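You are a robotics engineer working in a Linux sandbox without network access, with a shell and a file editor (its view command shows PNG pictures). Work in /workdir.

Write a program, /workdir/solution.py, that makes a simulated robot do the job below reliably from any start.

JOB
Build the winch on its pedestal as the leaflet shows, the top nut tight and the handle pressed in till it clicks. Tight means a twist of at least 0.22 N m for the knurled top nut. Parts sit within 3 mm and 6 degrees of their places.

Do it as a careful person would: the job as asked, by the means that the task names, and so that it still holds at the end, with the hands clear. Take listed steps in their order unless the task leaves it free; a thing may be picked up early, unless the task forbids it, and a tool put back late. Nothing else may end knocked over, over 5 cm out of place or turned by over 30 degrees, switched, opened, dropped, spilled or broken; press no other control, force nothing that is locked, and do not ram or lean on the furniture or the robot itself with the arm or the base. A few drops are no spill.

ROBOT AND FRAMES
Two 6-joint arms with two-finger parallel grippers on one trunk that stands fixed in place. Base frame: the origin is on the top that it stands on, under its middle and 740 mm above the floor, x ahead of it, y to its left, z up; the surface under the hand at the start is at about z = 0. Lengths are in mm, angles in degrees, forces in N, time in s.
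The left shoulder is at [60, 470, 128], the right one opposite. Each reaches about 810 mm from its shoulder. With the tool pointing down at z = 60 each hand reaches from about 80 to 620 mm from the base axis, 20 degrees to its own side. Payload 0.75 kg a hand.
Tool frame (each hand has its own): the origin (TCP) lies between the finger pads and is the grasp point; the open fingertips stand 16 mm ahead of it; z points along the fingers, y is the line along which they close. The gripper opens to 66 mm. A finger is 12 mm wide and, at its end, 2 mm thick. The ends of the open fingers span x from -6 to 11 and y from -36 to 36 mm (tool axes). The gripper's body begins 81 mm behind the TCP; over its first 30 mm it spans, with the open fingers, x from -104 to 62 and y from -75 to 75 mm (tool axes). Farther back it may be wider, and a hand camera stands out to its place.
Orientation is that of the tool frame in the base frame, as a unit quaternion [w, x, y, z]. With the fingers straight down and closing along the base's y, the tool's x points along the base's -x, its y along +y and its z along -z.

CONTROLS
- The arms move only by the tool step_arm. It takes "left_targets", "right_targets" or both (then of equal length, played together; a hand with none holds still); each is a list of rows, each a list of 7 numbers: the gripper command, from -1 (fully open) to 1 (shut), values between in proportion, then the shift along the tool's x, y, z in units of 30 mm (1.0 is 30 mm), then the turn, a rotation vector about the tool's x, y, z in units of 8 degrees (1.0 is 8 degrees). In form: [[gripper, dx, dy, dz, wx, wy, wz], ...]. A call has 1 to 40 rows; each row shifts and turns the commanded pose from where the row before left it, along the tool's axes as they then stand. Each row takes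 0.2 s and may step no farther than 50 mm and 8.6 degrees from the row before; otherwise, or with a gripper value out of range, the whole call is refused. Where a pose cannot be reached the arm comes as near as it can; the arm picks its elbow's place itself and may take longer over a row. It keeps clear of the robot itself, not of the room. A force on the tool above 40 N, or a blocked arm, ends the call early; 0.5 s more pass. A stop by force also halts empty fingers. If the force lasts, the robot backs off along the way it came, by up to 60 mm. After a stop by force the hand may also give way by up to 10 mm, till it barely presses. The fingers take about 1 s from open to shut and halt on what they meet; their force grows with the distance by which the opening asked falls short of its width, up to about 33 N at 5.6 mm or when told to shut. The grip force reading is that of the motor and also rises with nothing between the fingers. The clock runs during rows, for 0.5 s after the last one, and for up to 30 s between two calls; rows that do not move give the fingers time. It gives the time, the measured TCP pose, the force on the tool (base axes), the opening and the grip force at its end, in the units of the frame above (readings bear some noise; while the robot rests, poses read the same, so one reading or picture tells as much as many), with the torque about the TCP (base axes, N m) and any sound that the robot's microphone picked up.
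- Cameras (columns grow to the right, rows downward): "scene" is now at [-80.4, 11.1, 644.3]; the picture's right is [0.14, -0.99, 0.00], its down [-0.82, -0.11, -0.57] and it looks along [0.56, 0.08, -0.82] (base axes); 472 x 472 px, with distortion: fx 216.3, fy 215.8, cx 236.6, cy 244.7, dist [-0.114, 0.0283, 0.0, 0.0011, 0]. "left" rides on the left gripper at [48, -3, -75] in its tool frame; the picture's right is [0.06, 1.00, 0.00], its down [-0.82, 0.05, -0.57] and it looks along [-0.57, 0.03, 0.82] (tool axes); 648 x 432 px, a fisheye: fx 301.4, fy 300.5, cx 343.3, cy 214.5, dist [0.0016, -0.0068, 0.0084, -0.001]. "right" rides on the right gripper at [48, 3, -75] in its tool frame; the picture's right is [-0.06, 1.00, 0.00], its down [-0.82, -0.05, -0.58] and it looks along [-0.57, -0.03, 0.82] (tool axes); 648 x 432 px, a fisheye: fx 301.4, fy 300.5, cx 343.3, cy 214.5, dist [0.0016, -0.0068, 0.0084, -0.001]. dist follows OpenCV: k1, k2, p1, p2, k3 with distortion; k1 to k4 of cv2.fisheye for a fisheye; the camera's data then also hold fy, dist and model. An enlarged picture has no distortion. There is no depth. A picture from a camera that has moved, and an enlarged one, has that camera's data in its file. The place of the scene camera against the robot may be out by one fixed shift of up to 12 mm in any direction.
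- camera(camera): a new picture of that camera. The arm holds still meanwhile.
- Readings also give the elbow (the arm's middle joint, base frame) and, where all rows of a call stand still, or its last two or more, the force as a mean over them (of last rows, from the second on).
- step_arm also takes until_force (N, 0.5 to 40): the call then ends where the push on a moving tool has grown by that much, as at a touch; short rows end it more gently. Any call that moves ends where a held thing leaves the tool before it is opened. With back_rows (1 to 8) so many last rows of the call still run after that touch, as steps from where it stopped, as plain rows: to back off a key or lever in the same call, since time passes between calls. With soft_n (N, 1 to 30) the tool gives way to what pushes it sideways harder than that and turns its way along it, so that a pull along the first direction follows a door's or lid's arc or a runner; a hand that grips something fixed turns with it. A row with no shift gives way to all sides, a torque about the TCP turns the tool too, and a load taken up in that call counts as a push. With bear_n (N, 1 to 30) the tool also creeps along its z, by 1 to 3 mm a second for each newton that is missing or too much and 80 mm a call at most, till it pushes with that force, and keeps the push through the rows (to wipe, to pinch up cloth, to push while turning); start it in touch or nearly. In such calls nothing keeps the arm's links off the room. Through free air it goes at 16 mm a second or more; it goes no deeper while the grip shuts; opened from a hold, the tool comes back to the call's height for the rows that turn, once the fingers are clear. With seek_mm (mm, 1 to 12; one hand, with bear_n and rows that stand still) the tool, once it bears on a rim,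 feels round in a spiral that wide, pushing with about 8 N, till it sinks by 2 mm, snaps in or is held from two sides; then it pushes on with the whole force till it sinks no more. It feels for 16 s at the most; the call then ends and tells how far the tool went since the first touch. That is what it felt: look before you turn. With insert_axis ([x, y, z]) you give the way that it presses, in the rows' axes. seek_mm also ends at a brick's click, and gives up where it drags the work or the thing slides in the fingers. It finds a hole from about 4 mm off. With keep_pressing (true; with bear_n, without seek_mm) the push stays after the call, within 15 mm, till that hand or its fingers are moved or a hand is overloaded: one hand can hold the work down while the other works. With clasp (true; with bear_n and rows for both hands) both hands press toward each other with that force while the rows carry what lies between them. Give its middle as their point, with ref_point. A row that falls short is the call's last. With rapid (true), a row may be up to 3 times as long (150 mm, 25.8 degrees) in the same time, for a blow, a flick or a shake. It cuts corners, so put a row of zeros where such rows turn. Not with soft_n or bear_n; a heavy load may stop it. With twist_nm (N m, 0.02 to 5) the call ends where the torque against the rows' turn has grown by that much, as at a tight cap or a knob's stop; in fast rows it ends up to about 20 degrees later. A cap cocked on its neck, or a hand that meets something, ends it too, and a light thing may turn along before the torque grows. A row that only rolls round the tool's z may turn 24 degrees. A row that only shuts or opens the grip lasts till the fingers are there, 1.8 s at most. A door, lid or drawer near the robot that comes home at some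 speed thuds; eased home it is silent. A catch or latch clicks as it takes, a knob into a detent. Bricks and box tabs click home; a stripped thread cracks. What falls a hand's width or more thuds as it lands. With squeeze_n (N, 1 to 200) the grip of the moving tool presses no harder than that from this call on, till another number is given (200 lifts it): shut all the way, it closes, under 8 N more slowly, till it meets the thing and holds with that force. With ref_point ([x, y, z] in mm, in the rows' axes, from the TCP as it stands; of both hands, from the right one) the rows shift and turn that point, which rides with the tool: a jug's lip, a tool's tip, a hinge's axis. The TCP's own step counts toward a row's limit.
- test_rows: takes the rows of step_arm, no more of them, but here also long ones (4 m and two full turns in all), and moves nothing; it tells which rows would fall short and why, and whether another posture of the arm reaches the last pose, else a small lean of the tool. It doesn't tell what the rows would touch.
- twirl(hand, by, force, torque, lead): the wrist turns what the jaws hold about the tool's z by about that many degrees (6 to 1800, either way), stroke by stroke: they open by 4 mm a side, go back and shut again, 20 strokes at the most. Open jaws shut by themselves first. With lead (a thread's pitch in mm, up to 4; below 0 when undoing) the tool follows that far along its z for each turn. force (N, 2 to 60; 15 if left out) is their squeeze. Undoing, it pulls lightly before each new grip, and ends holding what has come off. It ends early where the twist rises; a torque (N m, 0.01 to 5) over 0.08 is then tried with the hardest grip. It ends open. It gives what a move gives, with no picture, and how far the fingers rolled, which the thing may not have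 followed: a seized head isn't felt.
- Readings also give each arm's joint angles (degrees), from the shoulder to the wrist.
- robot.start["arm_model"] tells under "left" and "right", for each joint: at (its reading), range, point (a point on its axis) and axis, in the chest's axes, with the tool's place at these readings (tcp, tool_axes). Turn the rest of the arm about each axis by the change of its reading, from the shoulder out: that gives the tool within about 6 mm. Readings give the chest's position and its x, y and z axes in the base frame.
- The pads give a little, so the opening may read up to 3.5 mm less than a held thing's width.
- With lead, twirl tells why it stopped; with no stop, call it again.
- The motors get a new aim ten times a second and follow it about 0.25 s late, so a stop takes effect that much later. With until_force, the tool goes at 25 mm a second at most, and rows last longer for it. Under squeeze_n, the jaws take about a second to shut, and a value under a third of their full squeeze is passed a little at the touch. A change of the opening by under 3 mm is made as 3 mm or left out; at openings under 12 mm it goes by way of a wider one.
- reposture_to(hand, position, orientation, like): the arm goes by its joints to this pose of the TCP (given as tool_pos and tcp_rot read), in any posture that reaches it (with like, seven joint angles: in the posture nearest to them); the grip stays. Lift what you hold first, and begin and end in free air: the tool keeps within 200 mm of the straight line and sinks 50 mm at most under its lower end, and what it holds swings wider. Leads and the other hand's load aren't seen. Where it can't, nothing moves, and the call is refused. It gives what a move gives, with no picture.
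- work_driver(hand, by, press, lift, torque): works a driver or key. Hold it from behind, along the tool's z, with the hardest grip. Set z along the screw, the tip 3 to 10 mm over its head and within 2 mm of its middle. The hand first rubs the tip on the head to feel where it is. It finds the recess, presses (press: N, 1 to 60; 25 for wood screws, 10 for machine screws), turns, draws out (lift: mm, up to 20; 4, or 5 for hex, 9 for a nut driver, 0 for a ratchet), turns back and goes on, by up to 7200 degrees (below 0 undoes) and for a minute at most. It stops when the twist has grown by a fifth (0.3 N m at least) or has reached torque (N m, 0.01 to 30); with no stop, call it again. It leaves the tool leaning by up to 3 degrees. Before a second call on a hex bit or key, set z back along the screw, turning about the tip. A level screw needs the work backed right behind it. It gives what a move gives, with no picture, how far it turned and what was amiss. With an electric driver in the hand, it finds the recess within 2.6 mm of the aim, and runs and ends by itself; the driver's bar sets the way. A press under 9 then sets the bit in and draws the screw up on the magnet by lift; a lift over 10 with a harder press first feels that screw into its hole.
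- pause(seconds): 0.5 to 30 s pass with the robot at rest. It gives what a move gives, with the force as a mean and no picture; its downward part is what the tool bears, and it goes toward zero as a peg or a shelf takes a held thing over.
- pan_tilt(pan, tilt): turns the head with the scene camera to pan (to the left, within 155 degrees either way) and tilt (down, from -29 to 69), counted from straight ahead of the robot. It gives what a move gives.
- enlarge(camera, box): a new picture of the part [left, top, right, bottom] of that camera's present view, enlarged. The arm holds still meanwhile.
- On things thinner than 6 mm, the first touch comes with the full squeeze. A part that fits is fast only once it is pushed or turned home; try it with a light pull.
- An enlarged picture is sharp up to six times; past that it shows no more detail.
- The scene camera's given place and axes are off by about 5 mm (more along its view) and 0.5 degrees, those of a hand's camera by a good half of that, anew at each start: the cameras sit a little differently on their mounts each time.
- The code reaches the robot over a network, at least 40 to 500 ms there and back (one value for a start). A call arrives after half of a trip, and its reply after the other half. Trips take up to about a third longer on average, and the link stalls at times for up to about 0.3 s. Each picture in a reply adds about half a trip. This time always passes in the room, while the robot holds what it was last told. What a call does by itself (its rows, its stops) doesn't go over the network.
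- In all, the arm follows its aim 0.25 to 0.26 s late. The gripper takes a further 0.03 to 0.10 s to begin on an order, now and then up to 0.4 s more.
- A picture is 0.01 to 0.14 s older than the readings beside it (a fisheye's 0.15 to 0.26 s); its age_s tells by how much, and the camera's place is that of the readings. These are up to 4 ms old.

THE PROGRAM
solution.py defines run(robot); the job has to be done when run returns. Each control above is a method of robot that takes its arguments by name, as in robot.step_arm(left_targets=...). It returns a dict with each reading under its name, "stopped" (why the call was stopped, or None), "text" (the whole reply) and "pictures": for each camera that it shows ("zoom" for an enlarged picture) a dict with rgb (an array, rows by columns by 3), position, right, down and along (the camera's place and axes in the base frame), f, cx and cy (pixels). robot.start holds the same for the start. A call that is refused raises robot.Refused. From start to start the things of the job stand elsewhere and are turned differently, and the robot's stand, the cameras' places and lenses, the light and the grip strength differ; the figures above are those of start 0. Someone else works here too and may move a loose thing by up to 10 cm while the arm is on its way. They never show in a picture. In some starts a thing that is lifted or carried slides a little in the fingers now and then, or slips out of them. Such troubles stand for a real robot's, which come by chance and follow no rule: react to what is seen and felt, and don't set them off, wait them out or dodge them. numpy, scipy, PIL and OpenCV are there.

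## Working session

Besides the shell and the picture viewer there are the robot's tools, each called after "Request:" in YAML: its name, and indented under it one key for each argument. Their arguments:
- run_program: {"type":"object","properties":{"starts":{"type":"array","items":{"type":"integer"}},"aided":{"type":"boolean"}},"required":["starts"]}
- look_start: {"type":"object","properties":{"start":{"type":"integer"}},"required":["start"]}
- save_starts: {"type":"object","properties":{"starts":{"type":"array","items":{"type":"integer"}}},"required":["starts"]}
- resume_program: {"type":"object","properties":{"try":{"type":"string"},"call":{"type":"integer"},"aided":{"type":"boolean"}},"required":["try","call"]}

Start 0 reads:
time_s: 0.0
left_tool_pos: [261.1, 125.1, 294.9]
left_tcp_rot: [-0.005, 0.002, 1.0, 0.01]
left_force: [-0.1, -0.1, 0.3]
left_moment: [-0.02, 0.01, -0.01]
left_grip_width: 66.0
left_finger_force: 0.0
left_joint angles: [59.8, 11.0, 0.0, 62.8, 0.0, 107.5, 59.5]
left_elbow: [118.1, 370.2, 410.9]
right_tool_pos: [257.5, -130.5, 295.5]
right_tcp_rot: [-0.006, -0.003, 1.0, -0.009]
right_force: [-0.4, 0.4, -0.2]
right_moment: [-0.03, 0.0, 0.02]
right_grip_width: 66.0
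right_finger_force: 0.1
right_joint angles: [59.8, 9.5, 0.0, 64.9, 0.1, 106.9, 59.4]
right_elbow: [113.9, -377.0, 414.0]
chest position: [0.1, -0.1, 128.1]
chest axes: [[1.0, 0.0, 0.0], [0.0, 1.0, 0.0], [0.0, 0.0, 1.0]]
head pan, tilt: [7.9, 55.4]
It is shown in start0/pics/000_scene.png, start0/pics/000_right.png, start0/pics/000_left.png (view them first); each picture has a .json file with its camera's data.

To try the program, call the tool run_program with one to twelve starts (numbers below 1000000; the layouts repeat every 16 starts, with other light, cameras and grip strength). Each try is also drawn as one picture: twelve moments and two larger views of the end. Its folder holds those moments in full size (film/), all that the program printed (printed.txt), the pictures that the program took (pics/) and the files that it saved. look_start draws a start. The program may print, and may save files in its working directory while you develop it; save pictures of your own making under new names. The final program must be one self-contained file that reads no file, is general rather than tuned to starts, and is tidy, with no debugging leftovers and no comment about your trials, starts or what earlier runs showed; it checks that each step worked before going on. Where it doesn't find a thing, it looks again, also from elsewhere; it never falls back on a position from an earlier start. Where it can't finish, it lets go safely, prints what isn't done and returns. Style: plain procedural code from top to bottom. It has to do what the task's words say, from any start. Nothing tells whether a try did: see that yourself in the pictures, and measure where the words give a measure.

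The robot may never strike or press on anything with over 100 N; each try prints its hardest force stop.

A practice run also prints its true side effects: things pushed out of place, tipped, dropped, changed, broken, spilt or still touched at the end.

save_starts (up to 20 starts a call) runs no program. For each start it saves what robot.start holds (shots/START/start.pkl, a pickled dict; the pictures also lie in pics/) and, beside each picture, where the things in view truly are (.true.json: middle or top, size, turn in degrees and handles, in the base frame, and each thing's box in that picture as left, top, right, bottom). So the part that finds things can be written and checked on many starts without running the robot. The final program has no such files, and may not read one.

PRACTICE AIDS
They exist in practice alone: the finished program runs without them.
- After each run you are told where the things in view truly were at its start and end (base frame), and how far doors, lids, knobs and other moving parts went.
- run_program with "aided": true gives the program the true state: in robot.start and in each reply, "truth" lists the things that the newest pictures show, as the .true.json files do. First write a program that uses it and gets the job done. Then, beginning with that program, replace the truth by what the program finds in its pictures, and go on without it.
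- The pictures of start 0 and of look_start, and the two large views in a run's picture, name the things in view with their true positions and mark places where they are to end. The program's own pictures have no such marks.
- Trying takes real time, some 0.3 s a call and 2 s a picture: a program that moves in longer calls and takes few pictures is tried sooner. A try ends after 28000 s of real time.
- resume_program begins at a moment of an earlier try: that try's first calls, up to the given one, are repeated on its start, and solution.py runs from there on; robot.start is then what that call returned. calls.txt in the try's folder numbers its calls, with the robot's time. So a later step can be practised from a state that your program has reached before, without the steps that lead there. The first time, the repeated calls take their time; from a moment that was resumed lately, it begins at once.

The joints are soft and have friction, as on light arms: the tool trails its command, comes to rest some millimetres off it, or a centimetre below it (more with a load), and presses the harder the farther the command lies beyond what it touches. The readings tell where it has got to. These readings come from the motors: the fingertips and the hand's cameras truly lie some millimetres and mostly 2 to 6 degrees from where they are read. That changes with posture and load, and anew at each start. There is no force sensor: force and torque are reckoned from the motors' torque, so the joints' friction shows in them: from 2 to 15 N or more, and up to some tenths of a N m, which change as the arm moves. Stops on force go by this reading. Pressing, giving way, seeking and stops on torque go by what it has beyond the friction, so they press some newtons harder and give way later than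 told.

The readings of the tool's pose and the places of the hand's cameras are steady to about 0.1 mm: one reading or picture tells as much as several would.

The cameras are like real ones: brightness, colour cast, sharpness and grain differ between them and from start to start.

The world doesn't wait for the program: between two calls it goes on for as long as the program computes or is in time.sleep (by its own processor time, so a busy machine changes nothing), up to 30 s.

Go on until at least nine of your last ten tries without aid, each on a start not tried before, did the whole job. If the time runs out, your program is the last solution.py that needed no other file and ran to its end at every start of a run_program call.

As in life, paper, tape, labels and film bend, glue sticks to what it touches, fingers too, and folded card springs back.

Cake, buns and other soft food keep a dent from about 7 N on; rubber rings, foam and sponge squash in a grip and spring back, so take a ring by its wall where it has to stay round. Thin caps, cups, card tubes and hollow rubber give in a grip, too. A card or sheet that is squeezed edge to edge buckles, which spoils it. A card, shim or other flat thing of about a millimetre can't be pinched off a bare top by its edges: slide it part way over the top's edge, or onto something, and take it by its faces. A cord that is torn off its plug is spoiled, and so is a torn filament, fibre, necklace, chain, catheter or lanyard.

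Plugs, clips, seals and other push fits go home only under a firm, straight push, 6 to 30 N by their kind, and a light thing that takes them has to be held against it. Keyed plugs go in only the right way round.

```bash
cd /workdir; ls -laR . | head -50; nproc; free -g; python3 -c "import cv2, scipy, numpy; print(cv2.__version__, scipy.__version__, numpy.__version__)"; pip list 2>/dev/null | head -50
```

```text
.:
total 16
drwxr-xr-x  4 agent agent 4096 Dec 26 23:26 .
drwxr-xr-x 22 root  root  4096 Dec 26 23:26 ..
drwxr-xr-x  2 agent agent 4096 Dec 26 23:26 pics
drwxr-xr-x  3 agent agent 4096 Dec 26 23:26 start0

./pics:
total 8
drwxr-xr-x 2 agent agent 4096 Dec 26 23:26 .
drwxr-xr-x 4 agent agent 4096 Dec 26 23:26 ..

./start0:
total 12
drwxr-xr-x 3 agent agent 4096 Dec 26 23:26 .
drwxr-xr-x 4 agent agent 4096 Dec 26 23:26 ..
drwxr-xr-x 2 agent agent 4096 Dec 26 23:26 pics

./start0/pics:
total 1120
drwxr-xr-x 2 agent agent   4096 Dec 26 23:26 .
drwxr-xr-x 3 agent agent   4096 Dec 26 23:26 ..
-rw-r--r-- 1 agent agent    271 Jan  1  1970 000_left.json
-rw-r--r-- 1 agent agent 403202 Jan  1  1970 000_left.png
-rw-r--r-- 1 agent agent    271 Jan  1  1970 000_right.json
-rw-r--r-- 1 agent agent 381087 Jan  1  1970 000_right.png
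-rw-r--r-- 1 agent agent    268 Jan  1  1970 000_scene.json
-rw-r--r-- 1 agent agent 335298 Jan  1  1970 000_scene.png
2
               total        used        free      shared  buff/cache   available
Mem:               3           0           3           0           0           3
Swap:              0           0           0
4.12.0 1.16.1 2.3.5
```

View /workdir/start0/pics/000_scene.png

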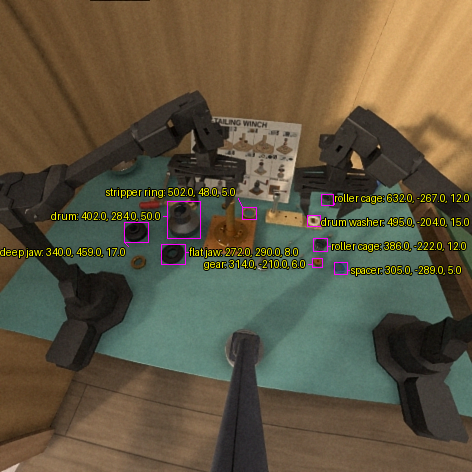

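View /workdir/start0/pics/000_right.png

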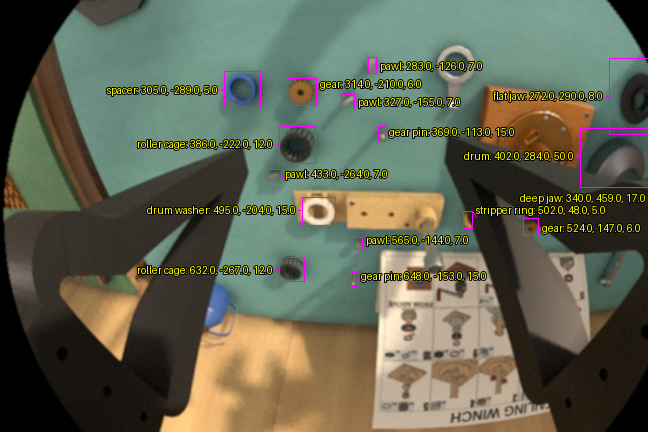

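View /workdir/start0/pics/000_left.png

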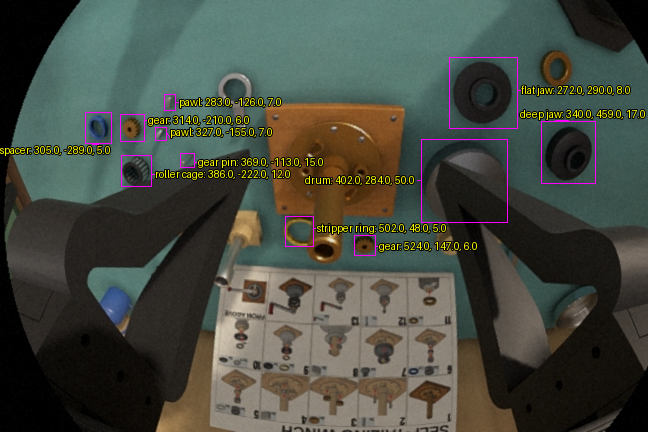

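Request:
save_starts:
  starts: [0,1,2,3,4,5,6,7,8,9,10,11,12,13,14,15]

```text
shots/0: start.pkl, pics/000_scene.true.json, pics/000_right.true.json, pics/000_left.true.json
shots/1: start.pkl, pics/000_scene.true.json, pics/000_right.true.json, pics/000_left.true.json
shots/2: start.pkl, pics/000_scene.true.json, pics/000_right.true.json, pics/000_left.true.json
shots/3: start.pkl, pics/000_scene.true.json, pics/000_right.true.json, pics/000_left.true.json
shots/4: start.pkl, pics/000_scene.true.json, pics/000_right.true.json, pics/000_left.true.json
shots/5: start.pkl, pics/000_scene.true.json, pics/000_right.true.json, pics/000_left.true.json
shots/6: start.pkl, pics/000_scene.true.json, pics/000_right.true.json, pics/000_left.true.json
shots/7: start.pkl, pics/000_scene.true.json, pics/000_right.true.json, pics/000_left.true.json
shots/8: start.pkl, pics/000_scene.true.json, pics/000_right.true.json, pics/000_left.true.json
shots/9: start.pkl, pics/000_scene.true.json, pics/000_right.true.json, pics/000_left.true.json
shots/10: start.pkl, pics/000_scene.true.json, pics/000_right.true.json, pics/000_left.true.json
shots/11: start.pkl, pics/000_scene.true.json, pics/000_right.true.json, pics/000_left.true.json
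shots/12: start.pkl, pics/000_scene.true.json, pics/000_right.true.json, pics/000_left.true.json
shots/13: start.pkl, pics/000_scene.true.json, pics/000_right.true.json, pics/000_left.true.json
shots/14: start.pkl, pics/000_scene.true.json, pics/000_right.true.json, pics/000_left.true.json
shots/15: start.pkl, pics/000_scene.true.json, pics/000_right.true.json, pics/000_left.true.json
```

Request:
look_start:
  start: 1

```text
time_s: 0.0
left_tool_pos: [277.8, 81.2, 294.8]
left_tcp_rot: [-0.005, 0.003, 1.0, 0.01]
left_force: [0.2, 0.5, 1.0]
left_moment: [0.0, -0.02, 0.02]
left_grip_width: 66.0
left_finger_force: 0.0
left_joint angles: [60.7, 23.1, 0.0, 44.6, 0.0, 113.6, 60.4]
left_elbow: [144.0, 319.0, 381.1]
right_tool_pos: [297.6, -191.5, 295.6]
right_tcp_rot: [-0.007, -0.002, 1.0, -0.009]
right_force: [-0.6, 0.6, -0.5]
right_moment: [0.0, 0.03, -0.01]
right_grip_width: 66.0
right_finger_force: 0.0
right_joint angles: [49.5, 3.8, 0.0, 72.4, 0.0, 105.1, 49.3]
right_elbow: [111.0, -410.0, 423.1]
chest position: [-0.1, -0.1, 127.9]
chest axes: [[1.0, 0.0, 0.0], [0.0, 1.0, 0.0], [0.0, 0.0, 1.0]]
head pan, tilt: [13.8, 56.5]
pictures: runs/002_start1/pics/000_scene.png, runs/002_start1/pics/000_right.png, runs/002_start1/pics/000_left.png
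```

```bash
cd /workdir; cat start0/pics/*.json; python3 --version; python3 -m pip list 2>/dev/null; which gcc g++ cc
```

```text
{"position": [214.3, 121.5, 370.5], "right": [-0.0563, 0.9983, 0.0198], "down": [0.8227, 0.0351, 0.5674], "along": [0.5657, 0.0482, -0.8232], "f": 301.4, "cx": 343.3, "cy": 214.5, "fy": 300.5, "dist": [0.0016, -0.0068, 0.0084, -0.001], "model": "fisheye", "age_s": 0.202}{"position": [210.6, -126.9, 370.7], "right": [0.0532, 0.9984, -0.0173], "down": [0.823, -0.034, 0.567], "along": [0.5655, -0.0445, -0.8235], "f": 301.4, "cx": 343.3, "cy": 214.5, "fy": 300.5, "dist": [0.0016, -0.0068, 0.0084, -0.001], "model": "fisheye", "age_s": 0.234}{"position": [-80.4, 11.1, 644.3], "right": [0.1382, -0.9904, 0.0], "down": [-0.8156, -0.1138, -0.5673], "along": [0.5618, 0.0784, -0.8235], "f": 216.3, "cx": 236.6, "cy": 244.7, "fy": 215.8, "dist": [-0.114, 0.0283, 0.0, 0.0011, 0], "model": "radial", "age_s": 0.032}Python 3.13.15which: no gcc in (/usr/local/sbin:/usr/local/bin:/usr/sbin:/usr/bin:/sbin:/bin)
which: no g++ in (/usr/local/sbin:/usr/local/bin:/usr/sbin:/usr/bin:/sbin:/bin)
which: no cc in (/usr/local/sbin:/usr/local/bin:/usr/sbin:/usr/bin:/sbin:/bin)
```

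```bash
cd /workdir; ls -R shots/0 runs; for c in scene right left; do python3 -c "
import json
d=json.load(open('shots/0/pics/000_$c.true.json'))
print(type(d))
for t in (d if isinstance(d,list) else d.items()): print(t)
"; done; python3 -c "
import pickle
d=pickle.load(open('shots/0/start.pkl','rb'))
for k,v in d.items():
    if k!='pictures': print(k,v)
    else: print({c:list(p.keys()) for c,p in v.items()})
"
```

```text
runs:
002_start1

runs/002_start1:
pics

runs/002_start1/pics:
000_left.json
000_left.png
000_right.json
000_right.png
000_scene.json
000_scene.png

shots/0:
pics
start.pkl

shots/0/pics:
000_left.json
000_left.png
000_left.true.json
000_right.json
000_right.png
000_right.true.json
000_scene.json
000_scene.png
000_scene.true.json
<class 'dict'>
('time_s', 0.0)
('things', [{'name': 'gear pin', 'centre': [648.0, -153.0, 15.0], 'size': [8.0, 8.0, 30.0], 'yaw': 21.0, 'tilt': 0, 'foot_top_z': [0.0, 30.0]}, {'name': 'gear', 'centre': [524.0, 147.0, 6.0], 'size': [32.0, 32.0, 12.0], 'yaw': 44.0, 'tilt': 0, 'foot_top_z': [0.0, 12.0]}, {'name': 'gear pin', 'centre': [369.0, -113.0, 15.0], 'size': [8.0, 8.0, 30.0], 'yaw': 104.0, 'tilt': 0, 'foot_top_z': [0.0, 30.0]}, {'name': 'gear', 'centre': [314.0, -210.0, 6.0], 'size': [32.0, 32.0, 12.0], 'yaw': 86.0, 'tilt': 0, 'foot_top_z': [0.0, 12.0], 'box': [312, 258, 322, 267]}, {'name': 'pawl', 'centre': [565.0, -144.0, 7.0], 'size': [17.0, 8.0, 14.0], 'yaw': -152.0, 'tilt': 0, 'foot_top_z': [0.0, 14.0]}, {'name': 'pawl', 'centre': [433.0, -264.0, 7.0], 'size': [17.0, 8.0, 14.0], 'yaw': 112.0, 'tilt': 0, 'foot_top_z': [0.0, 14.0]}, {'name': 'pawl', 'centre': [327.0, -155.0, 7.0], 'size': [17.0, 8.0, 14.0], 'yaw': 128.0, 'tilt': 0, 'foot_top_z': [0.0, 14.0]}, {'name': 'pawl', 'centre': [283.0, -126.0, 7.0], 'size':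 [17.0, 8.0, 14.0], 'yaw': -9.0, 'tilt': 0, 'foot_top_z': [0.0, 14.0]}, {'name': 'drum washer', 'centre': [495.0, -204.0, 15.0], 'size': [50.0, 50.0, 5.0], 'yaw': -90.0, 'tilt': 0, 'foot_top_z': [12.0, 17.0], 'box': [307, 215, 320, 226]}, {'name': 'roller cage', 'centre': [386.0, -222.0, 12.0], 'size': [42.0, 42.0, 24.0], 'yaw': -104.0, 'tilt': 0, 'foot_top_z': [0.0, 24.0], 'box': [313, 238, 327, 251]}, {'name': 'roller cage', 'centre': [632.0, -267.0, 12.0], 'size': [42.0, 42.0, 24.0], 'yaw': -73.0, 'tilt': 0, 'foot_top_z': [0.0, 24.0], 'box': [321, 194, 333, 205]}, {'name': 'spacer', 'centre': [305.0, -289.0, 5.0], 'size': [41.0, 41.0, 10.0], 'yaw': -46.0, 'tilt': 0, 'foot_top_z': [0.0, 10.0], 'box': [334, 262, 347, 274]}, {'name': 'drum', 'centre': [402.0, 284.0, 50.0], 'size': [120.0, 120.0, 99.0], 'yaw': -89.0, 'tilt': 0, 'foot_top_z': [0.0, 99.0], 'box': [167, 201, 200, 238]}, {'name': 'deep jaw', 'centre': [340.0, 459.0, 17.0], 'size': [84.0, 84.0, 34.0], 'yaw': 14.0, 'tilt': 0, 'foot_top_z': [0.0, 34.0], 'box': [124, 222, 148, 242]}, {'name': 'stripper ring', 'centre': [502.0, 48.0, 5.0], 'size': [55.0, 55.0, 9.0], 'yaw': -38.0, 'tilt': 0, 'foot_top_z': [0.0, 9.0], 'box': [242, 207, 256, 219]}, {'name': 'flat jaw', 'centre': [272.0, 290.0, 8.0], 'size': [84.0, 84.0, 15.0], 'yaw': 169.0, 'tilt': 0, 'foot_top_z': [0.0, 15.0], 'box': [161, 244, 185, 264]}])
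<class 'dict'>
('time_s', 0.0)
('things', [{'name': 'gear pin', 'centre': [648.0, -153.0, 15.0], 'size': [8.0, 8.0, 30.0], 'yaw': 21.0, 'tilt': 0, 'foot_top_z': [0.0, 30.0], 'box': [351, 272, 357, 286]}, {'name': 'gear', 'centre': [524.0, 147.0, 6.0], 'size': [32.0, 32.0, 12.0], 'yaw': 44.0, 'tilt': 0, 'foot_top_z': [0.0, 12.0], 'box': [523, 218, 538, 235]}, {'name': 'gear pin', 'centre': [369.0, -113.0, 15.0], 'size': [8.0, 8.0, 30.0], 'yaw': 104.0, 'tilt': 0, 'foot_top_z': [0.0, 30.0], 'box': [378, 126, 385, 141]}, {'name': 'gear', 'centre': [314.0, -210.0, 6.0], 'size': [32.0, 32.0, 12.0], 'yaw': 86.0, 'tilt': 0, 'foot_top_z': [0.0, 12.0], 'box': [287, 78, 316, 105]}, {'name': 'pawl', 'centre': [565.0, -144.0, 7.0], 'size': [17.0, 8.0, 14.0], 'yaw': -152.0, 'tilt': 0, 'foot_top_z': [0.0, 14.0], 'box': [355, 237, 362, 249]}, {'name': 'pawl', 'centre': [433.0, -264.0, 7.0], 'size': [17.0, 8.0, 14.0], 'yaw': 112.0, 'tilt': 0, 'foot_top_z': [0.0, 14.0], 'box': [267, 169, 281, 179]}, {'name': 'pawl', 'centre': [327.0, -155.0, 7.0], 'size': [17.0, 8.0, 14.0], 'yaw': 128.0, 'tilt': 0, 'foot_top_z': [0.0, 14.0], 'box': [341, 94, 354, 107]}, {'name': 'pawl', 'centre': [283.0, -126.0, 7.0], 'size': [17.0, 8.0, 14.0], 'yaw': -9.0, 'tilt': 0, 'foot_top_z': [0.0, 14.0], 'box': [368, 57, 376, 73]}, {'name': 'drum washer', 'centre': [495.0, -204.0, 15.0], 'size': [50.0, 50.0, 5.0], 'yaw': -90.0, 'tilt': 0, 'foot_top_z': [12.0, 17.0], 'box': [302, 197, 335, 225]}, {'name': 'roller cage', 'centre': [386.0, -222.0, 12.0], 'size': [42.0, 42.0, 24.0], 'yaw': -104.0, 'tilt': 0, 'foot_top_z': [0.0, 24.0], 'box': [279, 126, 315, 163]}, {'name': 'roller cage', 'centre': [632.0, -267.0, 12.0], 'size': [42.0, 42.0, 24.0], 'yaw': -73.0, 'tilt': 0, 'foot_top_z': [0.0, 24.0], 'box': [279, 257, 304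, 281]}, {'name': 'spacer', 'centre': [305.0, -289.0, 5.0], 'size': [41.0, 41.0, 10.0], 'yaw': -46.0, 'tilt': 0, 'foot_top_z': [0.0, 10.0], 'box': [224, 71, 260, 107]}, {'name': 'drum', 'centre': [402.0, 284.0, 50.0], 'size': [120.0, 120.0, 99.0], 'yaw': -89.0, 'tilt': 0, 'foot_top_z': [0.0, 99.0], 'box': [580, 128, 654, 187]}, {'name': 'deep jaw', 'centre': [340.0, 459.0, 17.0], 'size': [84.0, 84.0, 34.0], 'yaw': 14.0, 'tilt': 0, 'foot_top_z': [0.0, 34.0], 'box': [657, 121, 686, 177]}, {'name': 'stripper ring', 'centre': [502.0, 48.0, 5.0], 'size': [55.0, 55.0, 9.0], 'yaw': -38.0, 'tilt': 0, 'foot_top_z': [0.0, 9.0], 'box': [463, 211, 472, 228]}, {'name': 'flat jaw', 'centre': [272.0, 290.0, 8.0], 'size': [84.0, 84.0, 15.0], 'yaw': 169.0, 'tilt': 0, 'foot_top_z': [0.0, 15.0], 'box': [609, 58, 664, 134]}])
<class 'dict'>
('time_s', 0.0)
('things', [{'name': 'gear pin', 'centre': [648.0, -153.0, 15.0], 'size': [8.0, 8.0, 30.0], 'yaw': 21.0, 'tilt': 0, 'foot_top_z': [0.0, 30.0]}, {'name': 'gear', 'centre': [524.0, 147.0, 6.0], 'size': [32.0, 32.0, 12.0], 'yaw': 44.0, 'tilt': 0, 'foot_top_z': [0.0, 12.0], 'box': [354, 235, 375, 255]}, {'name': 'gear pin', 'centre': [369.0, -113.0, 15.0], 'size': [8.0, 8.0, 30.0], 'yaw': 104.0, 'tilt': 0, 'foot_top_z': [0.0, 30.0], 'box': [180, 153, 194, 167]}, {'name': 'gear', 'centre': [314.0, -210.0, 6.0], 'size': [32.0, 32.0, 12.0], 'yaw': 86.0, 'tilt': 0, 'foot_top_z': [0.0, 12.0], 'box': [120, 114, 144, 141]}, {'name': 'pawl', 'centre': [565.0, -144.0, 7.0], 'size': [17.0, 8.0, 14.0], 'yaw': -152.0, 'tilt': 0, 'foot_top_z': [0.0, 14.0]}, {'name': 'pawl', 'centre': [433.0, -264.0, 7.0], 'size': [17.0, 8.0, 14.0], 'yaw': 112.0, 'tilt': 0, 'foot_top_z': [0.0, 14.0]}, {'name': 'pawl', 'centre': [327.0, -155.0, 7.0], 'size': [17.0, 8.0, 14.0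], 'yaw': 128.0, 'tilt': 0, 'foot_top_z': [0.0, 14.0], 'box': [155, 127, 166, 140]}, {'name': 'pawl', 'centre': [283.0, -126.0, 7.0], 'size': [17.0, 8.0, 14.0], 'yaw': -9.0, 'tilt': 0, 'foot_top_z': [0.0, 14.0], 'box': [164, 94, 175, 110]}, {'name': 'drum washer', 'centre': [495.0, -204.0, 15.0], 'size': [50.0, 50.0, 5.0], 'yaw': -90.0, 'tilt': 0, 'foot_top_z': [12.0, 17.0]}, {'name': 'roller cage', 'centre': [386.0, -222.0, 12.0], 'size': [42.0, 42.0, 24.0], 'yaw': -104.0, 'tilt': 0, 'foot_top_z': [0.0, 24.0], 'box': [121, 155, 151, 186]}, {'name': 'roller cage', 'centre': [632.0, -267.0, 12.0], 'size': [42.0, 42.0, 24.0], 'yaw': -73.0, 'tilt': 0, 'foot_top_z': [0.0, 24.0]}, {'name': 'spacer', 'centre': [305.0, -289.0, 5.0], 'size': [41.0, 41.0, 10.0], 'yaw': -46.0, 'tilt': 0, 'foot_top_z': [0.0, 10.0], 'box': [85, 112, 111, 143]}, {'name': 'drum', 'centre': [402.0, 284.0, 50.0], 'size': [120.0, 120.0, 99.0], 'yaw': -89.0, 'tilt': 0, 'foot_top_z': [0.0, 99.0], 'box': [421, 139, 507, 222]}, {'name': 'deep jaw', 'centre': [340.0, 459.0, 17.0], 'size': [84.0, 84.0, 34.0], 'yaw': 14.0, 'tilt': 0, 'foot_top_z': [0.0, 34.0], 'box': [541, 121, 595, 183]}, {'name': 'stripper ring', 'centre': [502.0, 48.0, 5.0], 'size': [55.0, 55.0, 9.0], 'yaw': -38.0, 'tilt': 0, 'foot_top_z': [0.0, 9.0], 'box': [285, 216, 313, 246]}, {'name': 'flat jaw', 'centre': [272.0, 290.0, 8.0], 'size': [84.0, 84.0, 15.0], 'yaw': 169.0, 'tilt': 0, 'foot_top_z': [0.0, 15.0], 'box': [449, 57, 517, 128]}])
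stopped None
text time_s: 0.0
left_tool_pos: [261.1, 125.1, 294.9]
left_tcp_rot: [-0.005, 0.002, 1.0, 0.01]
left_force: [-0.1, -0.1, 0.3]
left_moment: [-0.02, 0.01, -0.01]
left_grip_width: 66.0
left_finger_force: 0.0
left_joint angles: [59.8, 11.0, 0.0, 62.8, 0.0, 107.5, 59.5]
left_elbow: [118.1, 370.2, 410.9]
right_tool_pos: [257.5, -130.5, 295.5]
right_tcp_rot: [-0.006, -0.003, 1.0, -0.009]
right_force: [-0.4, 0.4, -0.2]
right_moment: [-0.03, 0.0, 0.02]
right_grip_width: 66.0
right_finger_force: 0.1
right_joint angles: [59.8, 9.5, 0.0, 64.9, 0.1, 106.9, 59.4]
right_elbow: [113.9, -377.0, 414.0]
chest position: [0.1, -0.1, 128.1]
chest axes: [[1.0, 0.0, 0.0], [0.0, 1.0, 0.0], [0.0, 0.0, 1.0]]
head pan, tilt: [7.9, 55.4]
time_s 0.0
left_tool_pos [261.1, 125.1, 294.9]
left_tcp_rot [-0.005, 0.002, 1.0, 0.01]
left_force [-0.1, -0.1, 0.3]
left_moment [-0.02, 0.01, -0.01]
left_grip_width 66.0
left_finger_force 0.0
left_joint angles [59.8, 11.0, 0.0, 62.8, 0.0, 107.5, 59.5]
left_elbow [118.1, 370.2, 410.9]
right_tool_pos [257.5, -130.5, 295.5]
right_tcp_rot [-0.006, -0.003, 1.0, -0.009]
right_force [-0.4, 0.4, -0.2]
right_moment [-0.03, 0.0, 0.02]
right_grip_width 66.0
right_finger_force 0.1
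right_joint angles [59.8, 9.5, 0.0, 64.9, 0.1, 106.9, 59.4]
right_elbow [113.9, -377.0, 414.0]
chest position [0.1, -0.1, 128.1]
chest axes [[1.0, 0.0, 0.0], [0.0, 1.0, 0.0], [0.0, 0.0, 1.0]]
head pan, tilt [7.9, 55.4]
{'scene': ['position', 'right', 'down', 'along', 'f', 'cx', 'cy', 'fy', 'dist', 'model', 'age_s', 'rgb'], 'right': ['position', 'right', 'down', 'along', 'f', 'cx', 'cy', 'fy', 'dist', 'model', 'age_s', 'rgb'], 'left': ['position', 'right', 'down', 'along', 'f', 'cx', 'cy', 'fy', 'dist', 'model', 'age_s', 'rgb']}
arm_model {'left': {'at': [59.77, 10.99, 0.0, 62.83, 0.04, 107.46, 59.49], 'range': [[-175.0, 175.0], [-104.0, 70.0], [0.0, 0.0], [2.0, 178.0], [-175.0, 175.0], [-105.0, 126.0], [-175.0, 175.0]], 'point': [[60.0, 470.0, -48.0], [60.0, 470.0, 0.0], [60.0, 470.0, 0.0], [118.2, 370.1, 283.2], [214.9, 204.1, 338.9], [263.3, 121.2, 366.8], [262.0, 123.2, 262.1]], 'axis': [[0.0, 0.0, -1.0], [0.864, 0.5035, 0.0], [0.0, 0.0, 0.0], [0.864, 0.5035, 0.0], [-0.4835, 0.8298, -0.2787], [0.8641, 0.5033, -0.0006], [0.0118, -0.019, 0.9998]], 'slides': [False, False, False, False, False, False, False], 'tcp': [261.0, 125.0, 167.1], 'tool_axes': [[-0.9999, 0.0041, 0.011], [0.0043, 0.9998, 0.019], [-0.011, 0.019, -0.9998]]}, 'right': {'at': [59.79, 9.45, 0.0, 64.86, 0.12, 106.9, 59.44], 'range': [[-175.0, 175.0], [-104.0, 70.0], [0.0, 0.0], [2.0, 178.0], [-175.0, 175.0], [-105.0, 126.0], [-175.0, 175.0]], 'point': [[60.0, -470.0, -48.0], [60.0, -470.0, 0.0], [60.0, -470.0, 0.0], [114.3, -376.7, 286.2], [211.2, -210.3, 340.3], [259.7, -127.1, 367.3], [258.4, -128.9, 262.6]], 'axis': [[0.0, 0.0, 1.0], [-0.8642, 0.5032, 0.0], [0.0, 0.0, 0.0], [-0.8642, 0.5032, 0.0], [0.4844, 0.832, 0.2705], [-0.8645, 0.5027, 0.002], [-0.0123, -0.0172, -0.9998]], 'slides': [False, False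, False, False, False, False, False], 'tcp': [257.3, -130.5, 167.6], 'tool_axes': [[-0.9999, -0.0057, 0.0116], [-0.0059, 0.9998, -0.0171], [-0.0115, -0.0172, -0.9998]]}}
```

View /workdir/runs/002_start1/pics/000_scene.png

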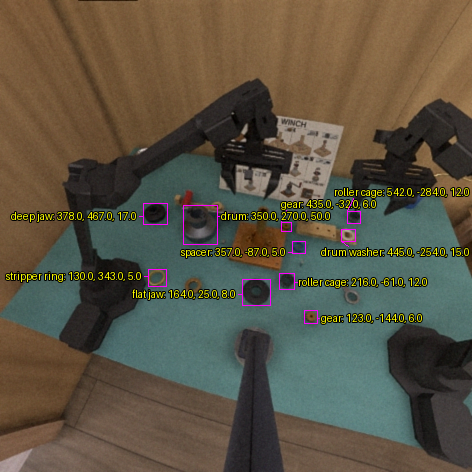

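View /workdir/runs/002_start1/pics/000_left.png

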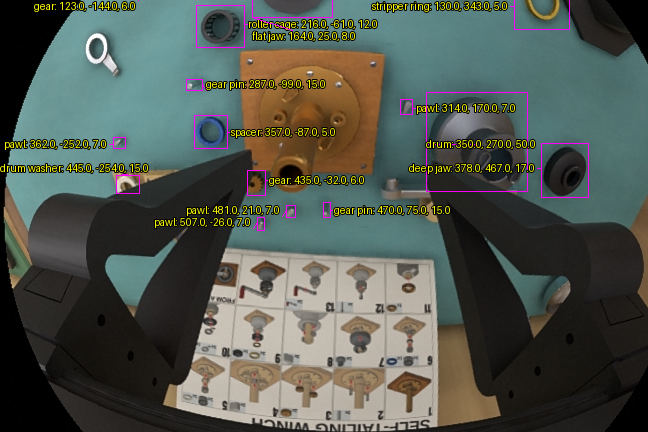

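```bash
cd /workdir; cat > solution.py <<'EOF'
import numpy as np, os, sys
def run(robot):
    print(os.getcwd(), sys.version, os.listdir('.'))
    print([m for m in dir(robot) if not m.startswith('_')])
    for box in ([205,340,335,432],[330,340,460,432],[205,265,335,352],[330,265,460,352],[260,95,410,270]):
        r = robot.enlarge(camera='left', box=box)
        print(r['text'])
        p = r['pictures']['zoom']
        print({k:(v if k!='rgb' else v.shape) for k,v in p.items()})
    r = robot.enlarge(camera='scene', box=[205,110,305,210])
    print(r['text'])
    r = robot.enlarge(camera='right', box=[285,180,460,290])
    print(r['text'])
EOF
```

```text
(no output)
```

Request:
run_program:
  starts: [0]
  aided: true

```text
start 0: the program ran to its end; ended at 2 s after 7 calls; force stops 0; side effects: none; picture: runs/003_start0/film.png
truly, at the start (base frame, mm): gear pin middle [648.0, -153.0, 15.0], turned 21.0 degrees; gear middle [524.0, 147.0, 6.0], turned 44.0 degrees; gear pin middle [369.0, -113.0, 15.0], turned 104.0 degrees; gear middle [314.0, -210.0, 6.0], turned 86.0 degrees; pawl middle [565.0, -144.0, 7.0], turned -152.0 degrees; pawl middle [433.0, -264.0, 7.0], turned 112.0 degrees; pawl middle [327.0, -155.0, 7.0], turned 128.0 degrees; pawl middle [283.0, -126.0, 7.0], turned -9.0 degrees; drum washer middle [495.0, -204.0, 15.0], turned -90.0 degrees; roller cage middle [386.0, -222.0, 12.0], turned -104.0 degrees; roller cage middle [632.0, -267.0, 12.0], turned -73.0 degrees; spacer middle [305.0, -289.0, 5.0], turned -46.0 degrees; drum middle [402.0, 284.0, 50.0], turned -89.0 degrees; deep jaw middle [340.0, 459.0, 17.0], turned 14.0 degrees; stripper ring middle [502.0, 48.0, 5.0], turned -38.0 degrees;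 flat jaw middle [272.0, 290.0, 8.0], turned 169.0 degrees
truly, at the end (base frame, mm): gear pin middle [648.0, -153.0, 15.0], turned 21.0 degrees; gear middle [524.0, 147.0, 6.0], turned 44.0 degrees; gear pin middle [369.0, -113.0, 15.0], turned 104.0 degrees; gear middle [314.0, -210.0, 6.0], turned 86.0 degrees; pawl middle [565.0, -144.0, 7.0], turned -152.0 degrees; pawl middle [433.0, -264.0, 7.0], turned 112.0 degrees; pawl middle [327.0, -155.0, 7.0], turned 128.0 degrees; pawl middle [283.0, -126.0, 7.0], turned -9.0 degrees; drum washer middle [495.0, -204.0, 15.0], turned -90.0 degrees; roller cage middle [386.0, -222.0, 12.0], turned -104.0 degrees; roller cage middle [632.0, -267.0, 12.0], turned -73.0 degrees; spacer middle [305.0, -289.0, 5.0], turned -46.0 degrees; drum middle [402.0, 284.0, 50.0], turned -89.0 degrees; deep jaw middle [340.0, 459.0, 17.0], turned 14.0 degrees; stripper ring middle [502.0, 48.0, 5.0], turned -38.0 degrees; flat jaw middle [272.0, 290.0, 8.0], turned 169.0 degrees
/workdir/runs/003_start0 3.13.15 (main, Aug  5 2026, 12:25:43) [GCC 15.3.0] ['.link', 'solution.py', 'printed.txt', 'pics']
['Refused', 'start']
3.65 times; it has an f, cx and cy of its own
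{'position': array([214.3, 121.5, 370.5]), 'right': array([-0.0563,  0.9983,  0.0198]), 'down': array([0.8227, 0.0351, 0.5674]), 'along': array([ 0.5657,  0.0482, -0.8232]), 'f': 1101.3, 'cx': 679.8, 'cy': -456.7, 'age_s': 0.222, 'rgb': (648, 648, 3)}
3.84 times; it has an f, cx and cy of its own
{'position': array([214.2, 121.6, 370.6]), 'right': array([-0.0561,  0.9982,  0.022 ]), 'down': array([0.8233, 0.0338, 0.5666]), 'along': array([ 0.5649,  0.0498, -0.8237]), 'f': 1156.6, 'cx': 62.3, 'cy': -480.0, 'age_s': 0.225, 'rgb': (648, 648, 3)}
4.23 times; it has an f, cx and cy of its own
{'position': array([214.2, 121.7, 370.6]), 'right': array([-0.0561,  0.9982,  0.0223]), 'down': array([0.8234, 0.0337, 0.5665]), 'along': array([ 0.5647,  0.05  , -0.8238]), 'f': 1274.5, 'cx': 683.1, 'cy': -124.8, 'age_s': 0.205, 'rgb': (648, 648, 3)}
4.40 times; it has an f, cx and cy of its own
{'position': array([214.2, 121.7, 370.7]), 'right': array([-0.0561,  0.9982,  0.0222]), 'down': array([0.8233, 0.0337, 0.5665]), 'along': array([ 0.5648,  0.05  , -0.8238]), 'f': 1325.8, 'cx': 62.6, 'cy': -134.4, 'age_s': 0.218, 'rgb': (648, 648, 3)}
3.45 times; it has an f, cx and cy of its own
{'position': array([214.2, 121.7, 370.7]), 'right': array([-0.0561,  0.9982,  0.0222]), 'down': array([0.8233, 0.0337, 0.5665]), 'along': array([ 0.5648,  0.05  , -0.8238]), 'f': 1039.0, 'cx': 356.3, 'cy': 448.7, 'age_s': 0.208, 'rgb': (648, 648, 3)}
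4.38 times; it has an f, cx and cy of its own
3.48 times; it has an f, cx and cy of its own
```

```bash
cd /workdir; ls -la runs/003_start0 runs/003_start0/*; cat runs/003_start0/calls.txt; python3 -c "
import cv2, numpy as np
ims=[cv2.rotate(cv2.imread(f'runs/003_start0/pics/00{i}_zoom.png'),cv2.ROTATE_180) for i in (1,2,3,4)]
" 
```

```text
-rw-r--r-- 1 agent agent    112 Jan  1  1970 runs/003_start0/calls.txt
-rw-r--r-- 1 agent agent 699457 Jan  1  1970 runs/003_start0/film.png
-rw-r--r-- 1 agent agent   1724 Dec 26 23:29 runs/003_start0/printed.txt
-rw-r--r-- 1 agent agent    606 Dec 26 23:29 runs/003_start0/solution.py

runs/003_start0:
total 712
drwxr-xr-x 4 agent agent   4096 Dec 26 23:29 .
drwxr-xr-x 4 agent agent   4096 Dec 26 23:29 ..
-rw-r--r-- 1 agent agent    112 Jan  1  1970 calls.txt
drwxr-xr-x 2 agent agent   4096 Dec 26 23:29 film
-rw-r--r-- 1 agent agent 699457 Jan  1  1970 film.png
drwxr-xr-x 2 agent agent   4096 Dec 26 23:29 pics
-rw-r--r-- 1 agent agent   1724 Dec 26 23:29 printed.txt
-rw-r--r-- 1 agent agent    606 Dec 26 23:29 solution.py

runs/003_start0/film:
total 2264
drwxr-xr-x 2 agent agent   4096 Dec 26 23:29 .
drwxr-xr-x 4 agent agent   4096 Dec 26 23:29 ..
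-rw-r--r-- 1 agent agent 188589 Jan  1  1970 00_0s.png
-rw-r--r-- 1 agent agent 188589 Jan  1  1970 01_0s.png
-rw-r--r-- 1 agent agent 188589 Jan  1  1970 02_0s.png
-rw-r--r-- 1 agent agent 188589 Jan  1  1970 03_0s.png
-rw-r--r-- 1 agent agent 188589 Jan  1  1970 04_0s.png
-rw-r--r-- 1 agent agent 188589 Jan  1  1970 05_0s.png
-rw-r--r-- 1 agent agent 188555 Jan  1  1970 06_2s.png
-rw-r--r-- 1 agent agent 188555 Jan  1  1970 07_2s.png
-rw-r--r-- 1 agent agent 188555 Jan  1  1970 08_2s.png
-rw-r--r-- 1 agent agent 188555 Jan  1  1970 09_2s.png
-rw-r--r-- 1 agent agent 188555 Jan  1  1970 10_2s.png
-rw-r--r-- 1 agent agent 188555 Jan  1  1970 11_2s.png

runs/003_start0/pics:
total 5072
drwxr-xr-x 2 agent agent   4096 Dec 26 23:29 .
drwxr-xr-x 4 agent agent   4096 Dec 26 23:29 ..
-rw-r--r-- 1 agent agent    271 Jan  1  1970 000_left.json
-rw-r--r-- 1 agent agent 412053 Jan  1  1970 000_left.png
-rw-r--r-- 1 agent agent    271 Jan  1  1970 000_right.json
-rw-r--r-- 1 agent agent 375794 Jan  1  1970 000_right.png
-rw-r--r-- 1 agent agent    268 Jan  1  1970 000_scene.json
-rw-r--r-- 1 agent agent 347639 Jan  1  1970 000_scene.png
-rw-r--r-- 1 agent agent    197 Jan  1  1970 001_zoom.json
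-rw-r--r-- 1 agent agent 626501 Jan  1  1970 001_zoom.png
-rw-r--r-- 1 agent agent    195 Jan  1  1970 002_zoom.json
-rw-r--r-- 1 agent agent 624163 Jan  1  1970 002_zoom.png
-rw-r--r-- 1 agent agent    195 Jan  1  1970 003_zoom.json
-rw-r--r-- 1 agent agent 631302 Jan  1  1970 003_zoom.png
-rw-r--r-- 1 agent agent    194 Jan  1  1970 004_zoom.json
-rw-r--r-- 1 agent agent 612028 Jan  1  1970 004_zoom.png
-rw-r--r-- 1 agent agent    194 Jan  1  1970 005_zoom.json
-rw-r--r-- 1 agent agent 588005 Jan  1  1970 005_zoom.png
-rw-r--r-- 1 agent agent    194 Jan  1  1970 006_zoom.json
-rw-r--r-- 1 agent agent 379144 Jan  1  1970 006_zoom.png
-rw-r--r-- 1 agent agent    198 Jan  1  1970 007_zoom.json
-rw-r--r-- 1 agent agent 531215 Jan  1  1970 007_zoom.png
1 0.1 s enlarge
2 0.4 s enlarge
3 0.7 s enlarge
4 0.9 s enlarge
5 1.2 s enlarge
6 1.5 s enlarge
7 1.8 s enlarge
```

View /workdir/runs/003_start0/film.png

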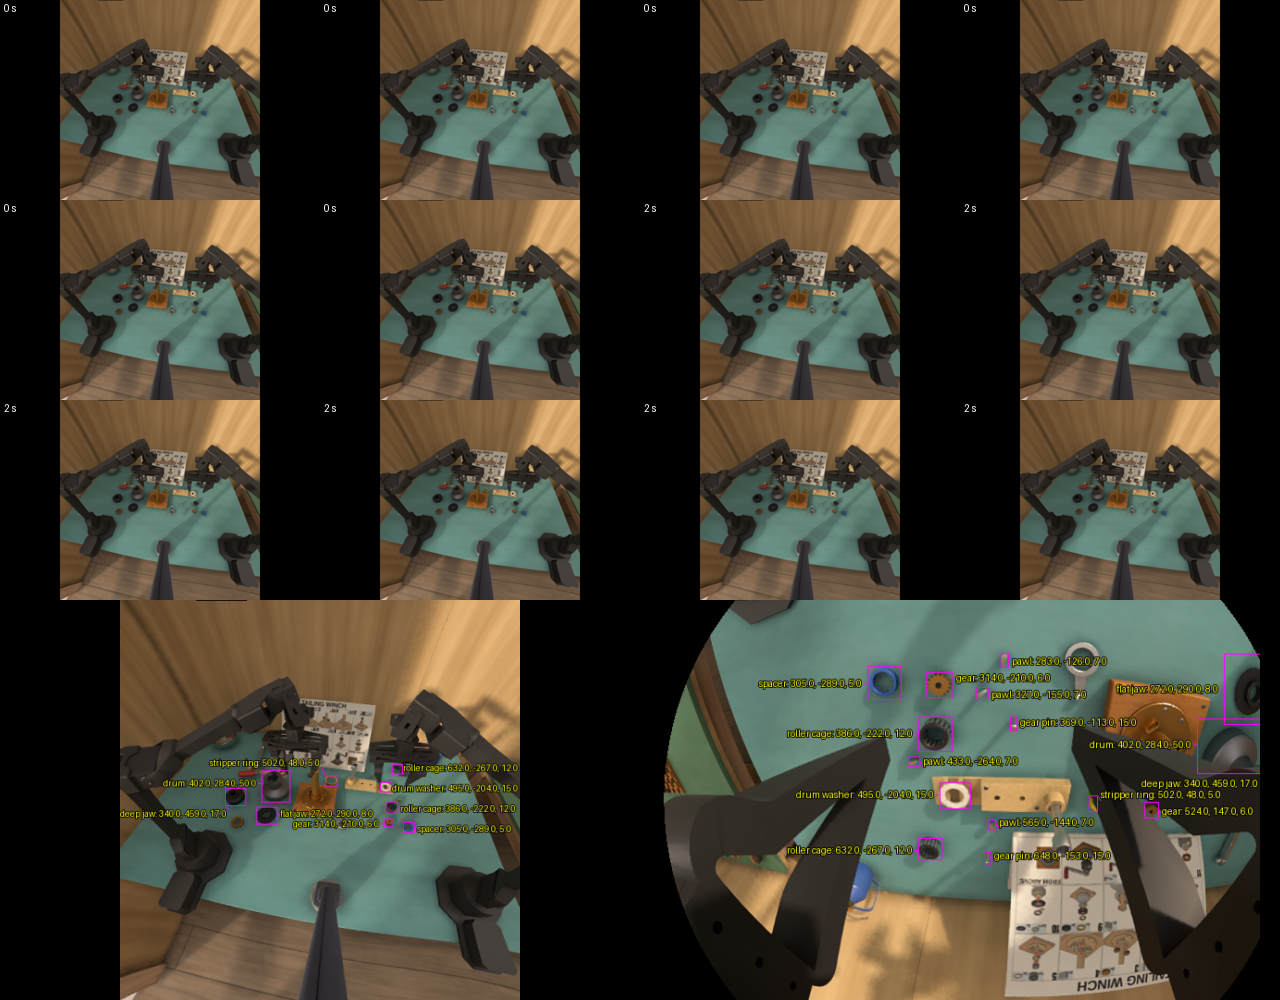

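```bash
cd /workdir; mkdir -p v; python3 -c "
import cv2, numpy as np
ims=[cv2.rotate(cv2.imread(f'runs/003_start0/pics/00{i}_zoom.png'),cv2.ROTATE_180) for i in (1,2,3,4)]
cv2.imwrite('v/leaf.png',np.vstack([np.hstack([ims[1],ims[0]]),np.hstack([ims[3],ims[2]])]))
ims=[cv2.imread(f'runs/003_start0/pics/00{i}_zoom.png') for i in (5,7)]
cv2.imwrite('v/a.png',np.hstack(ims))
" 
```

```text
(no output)
```

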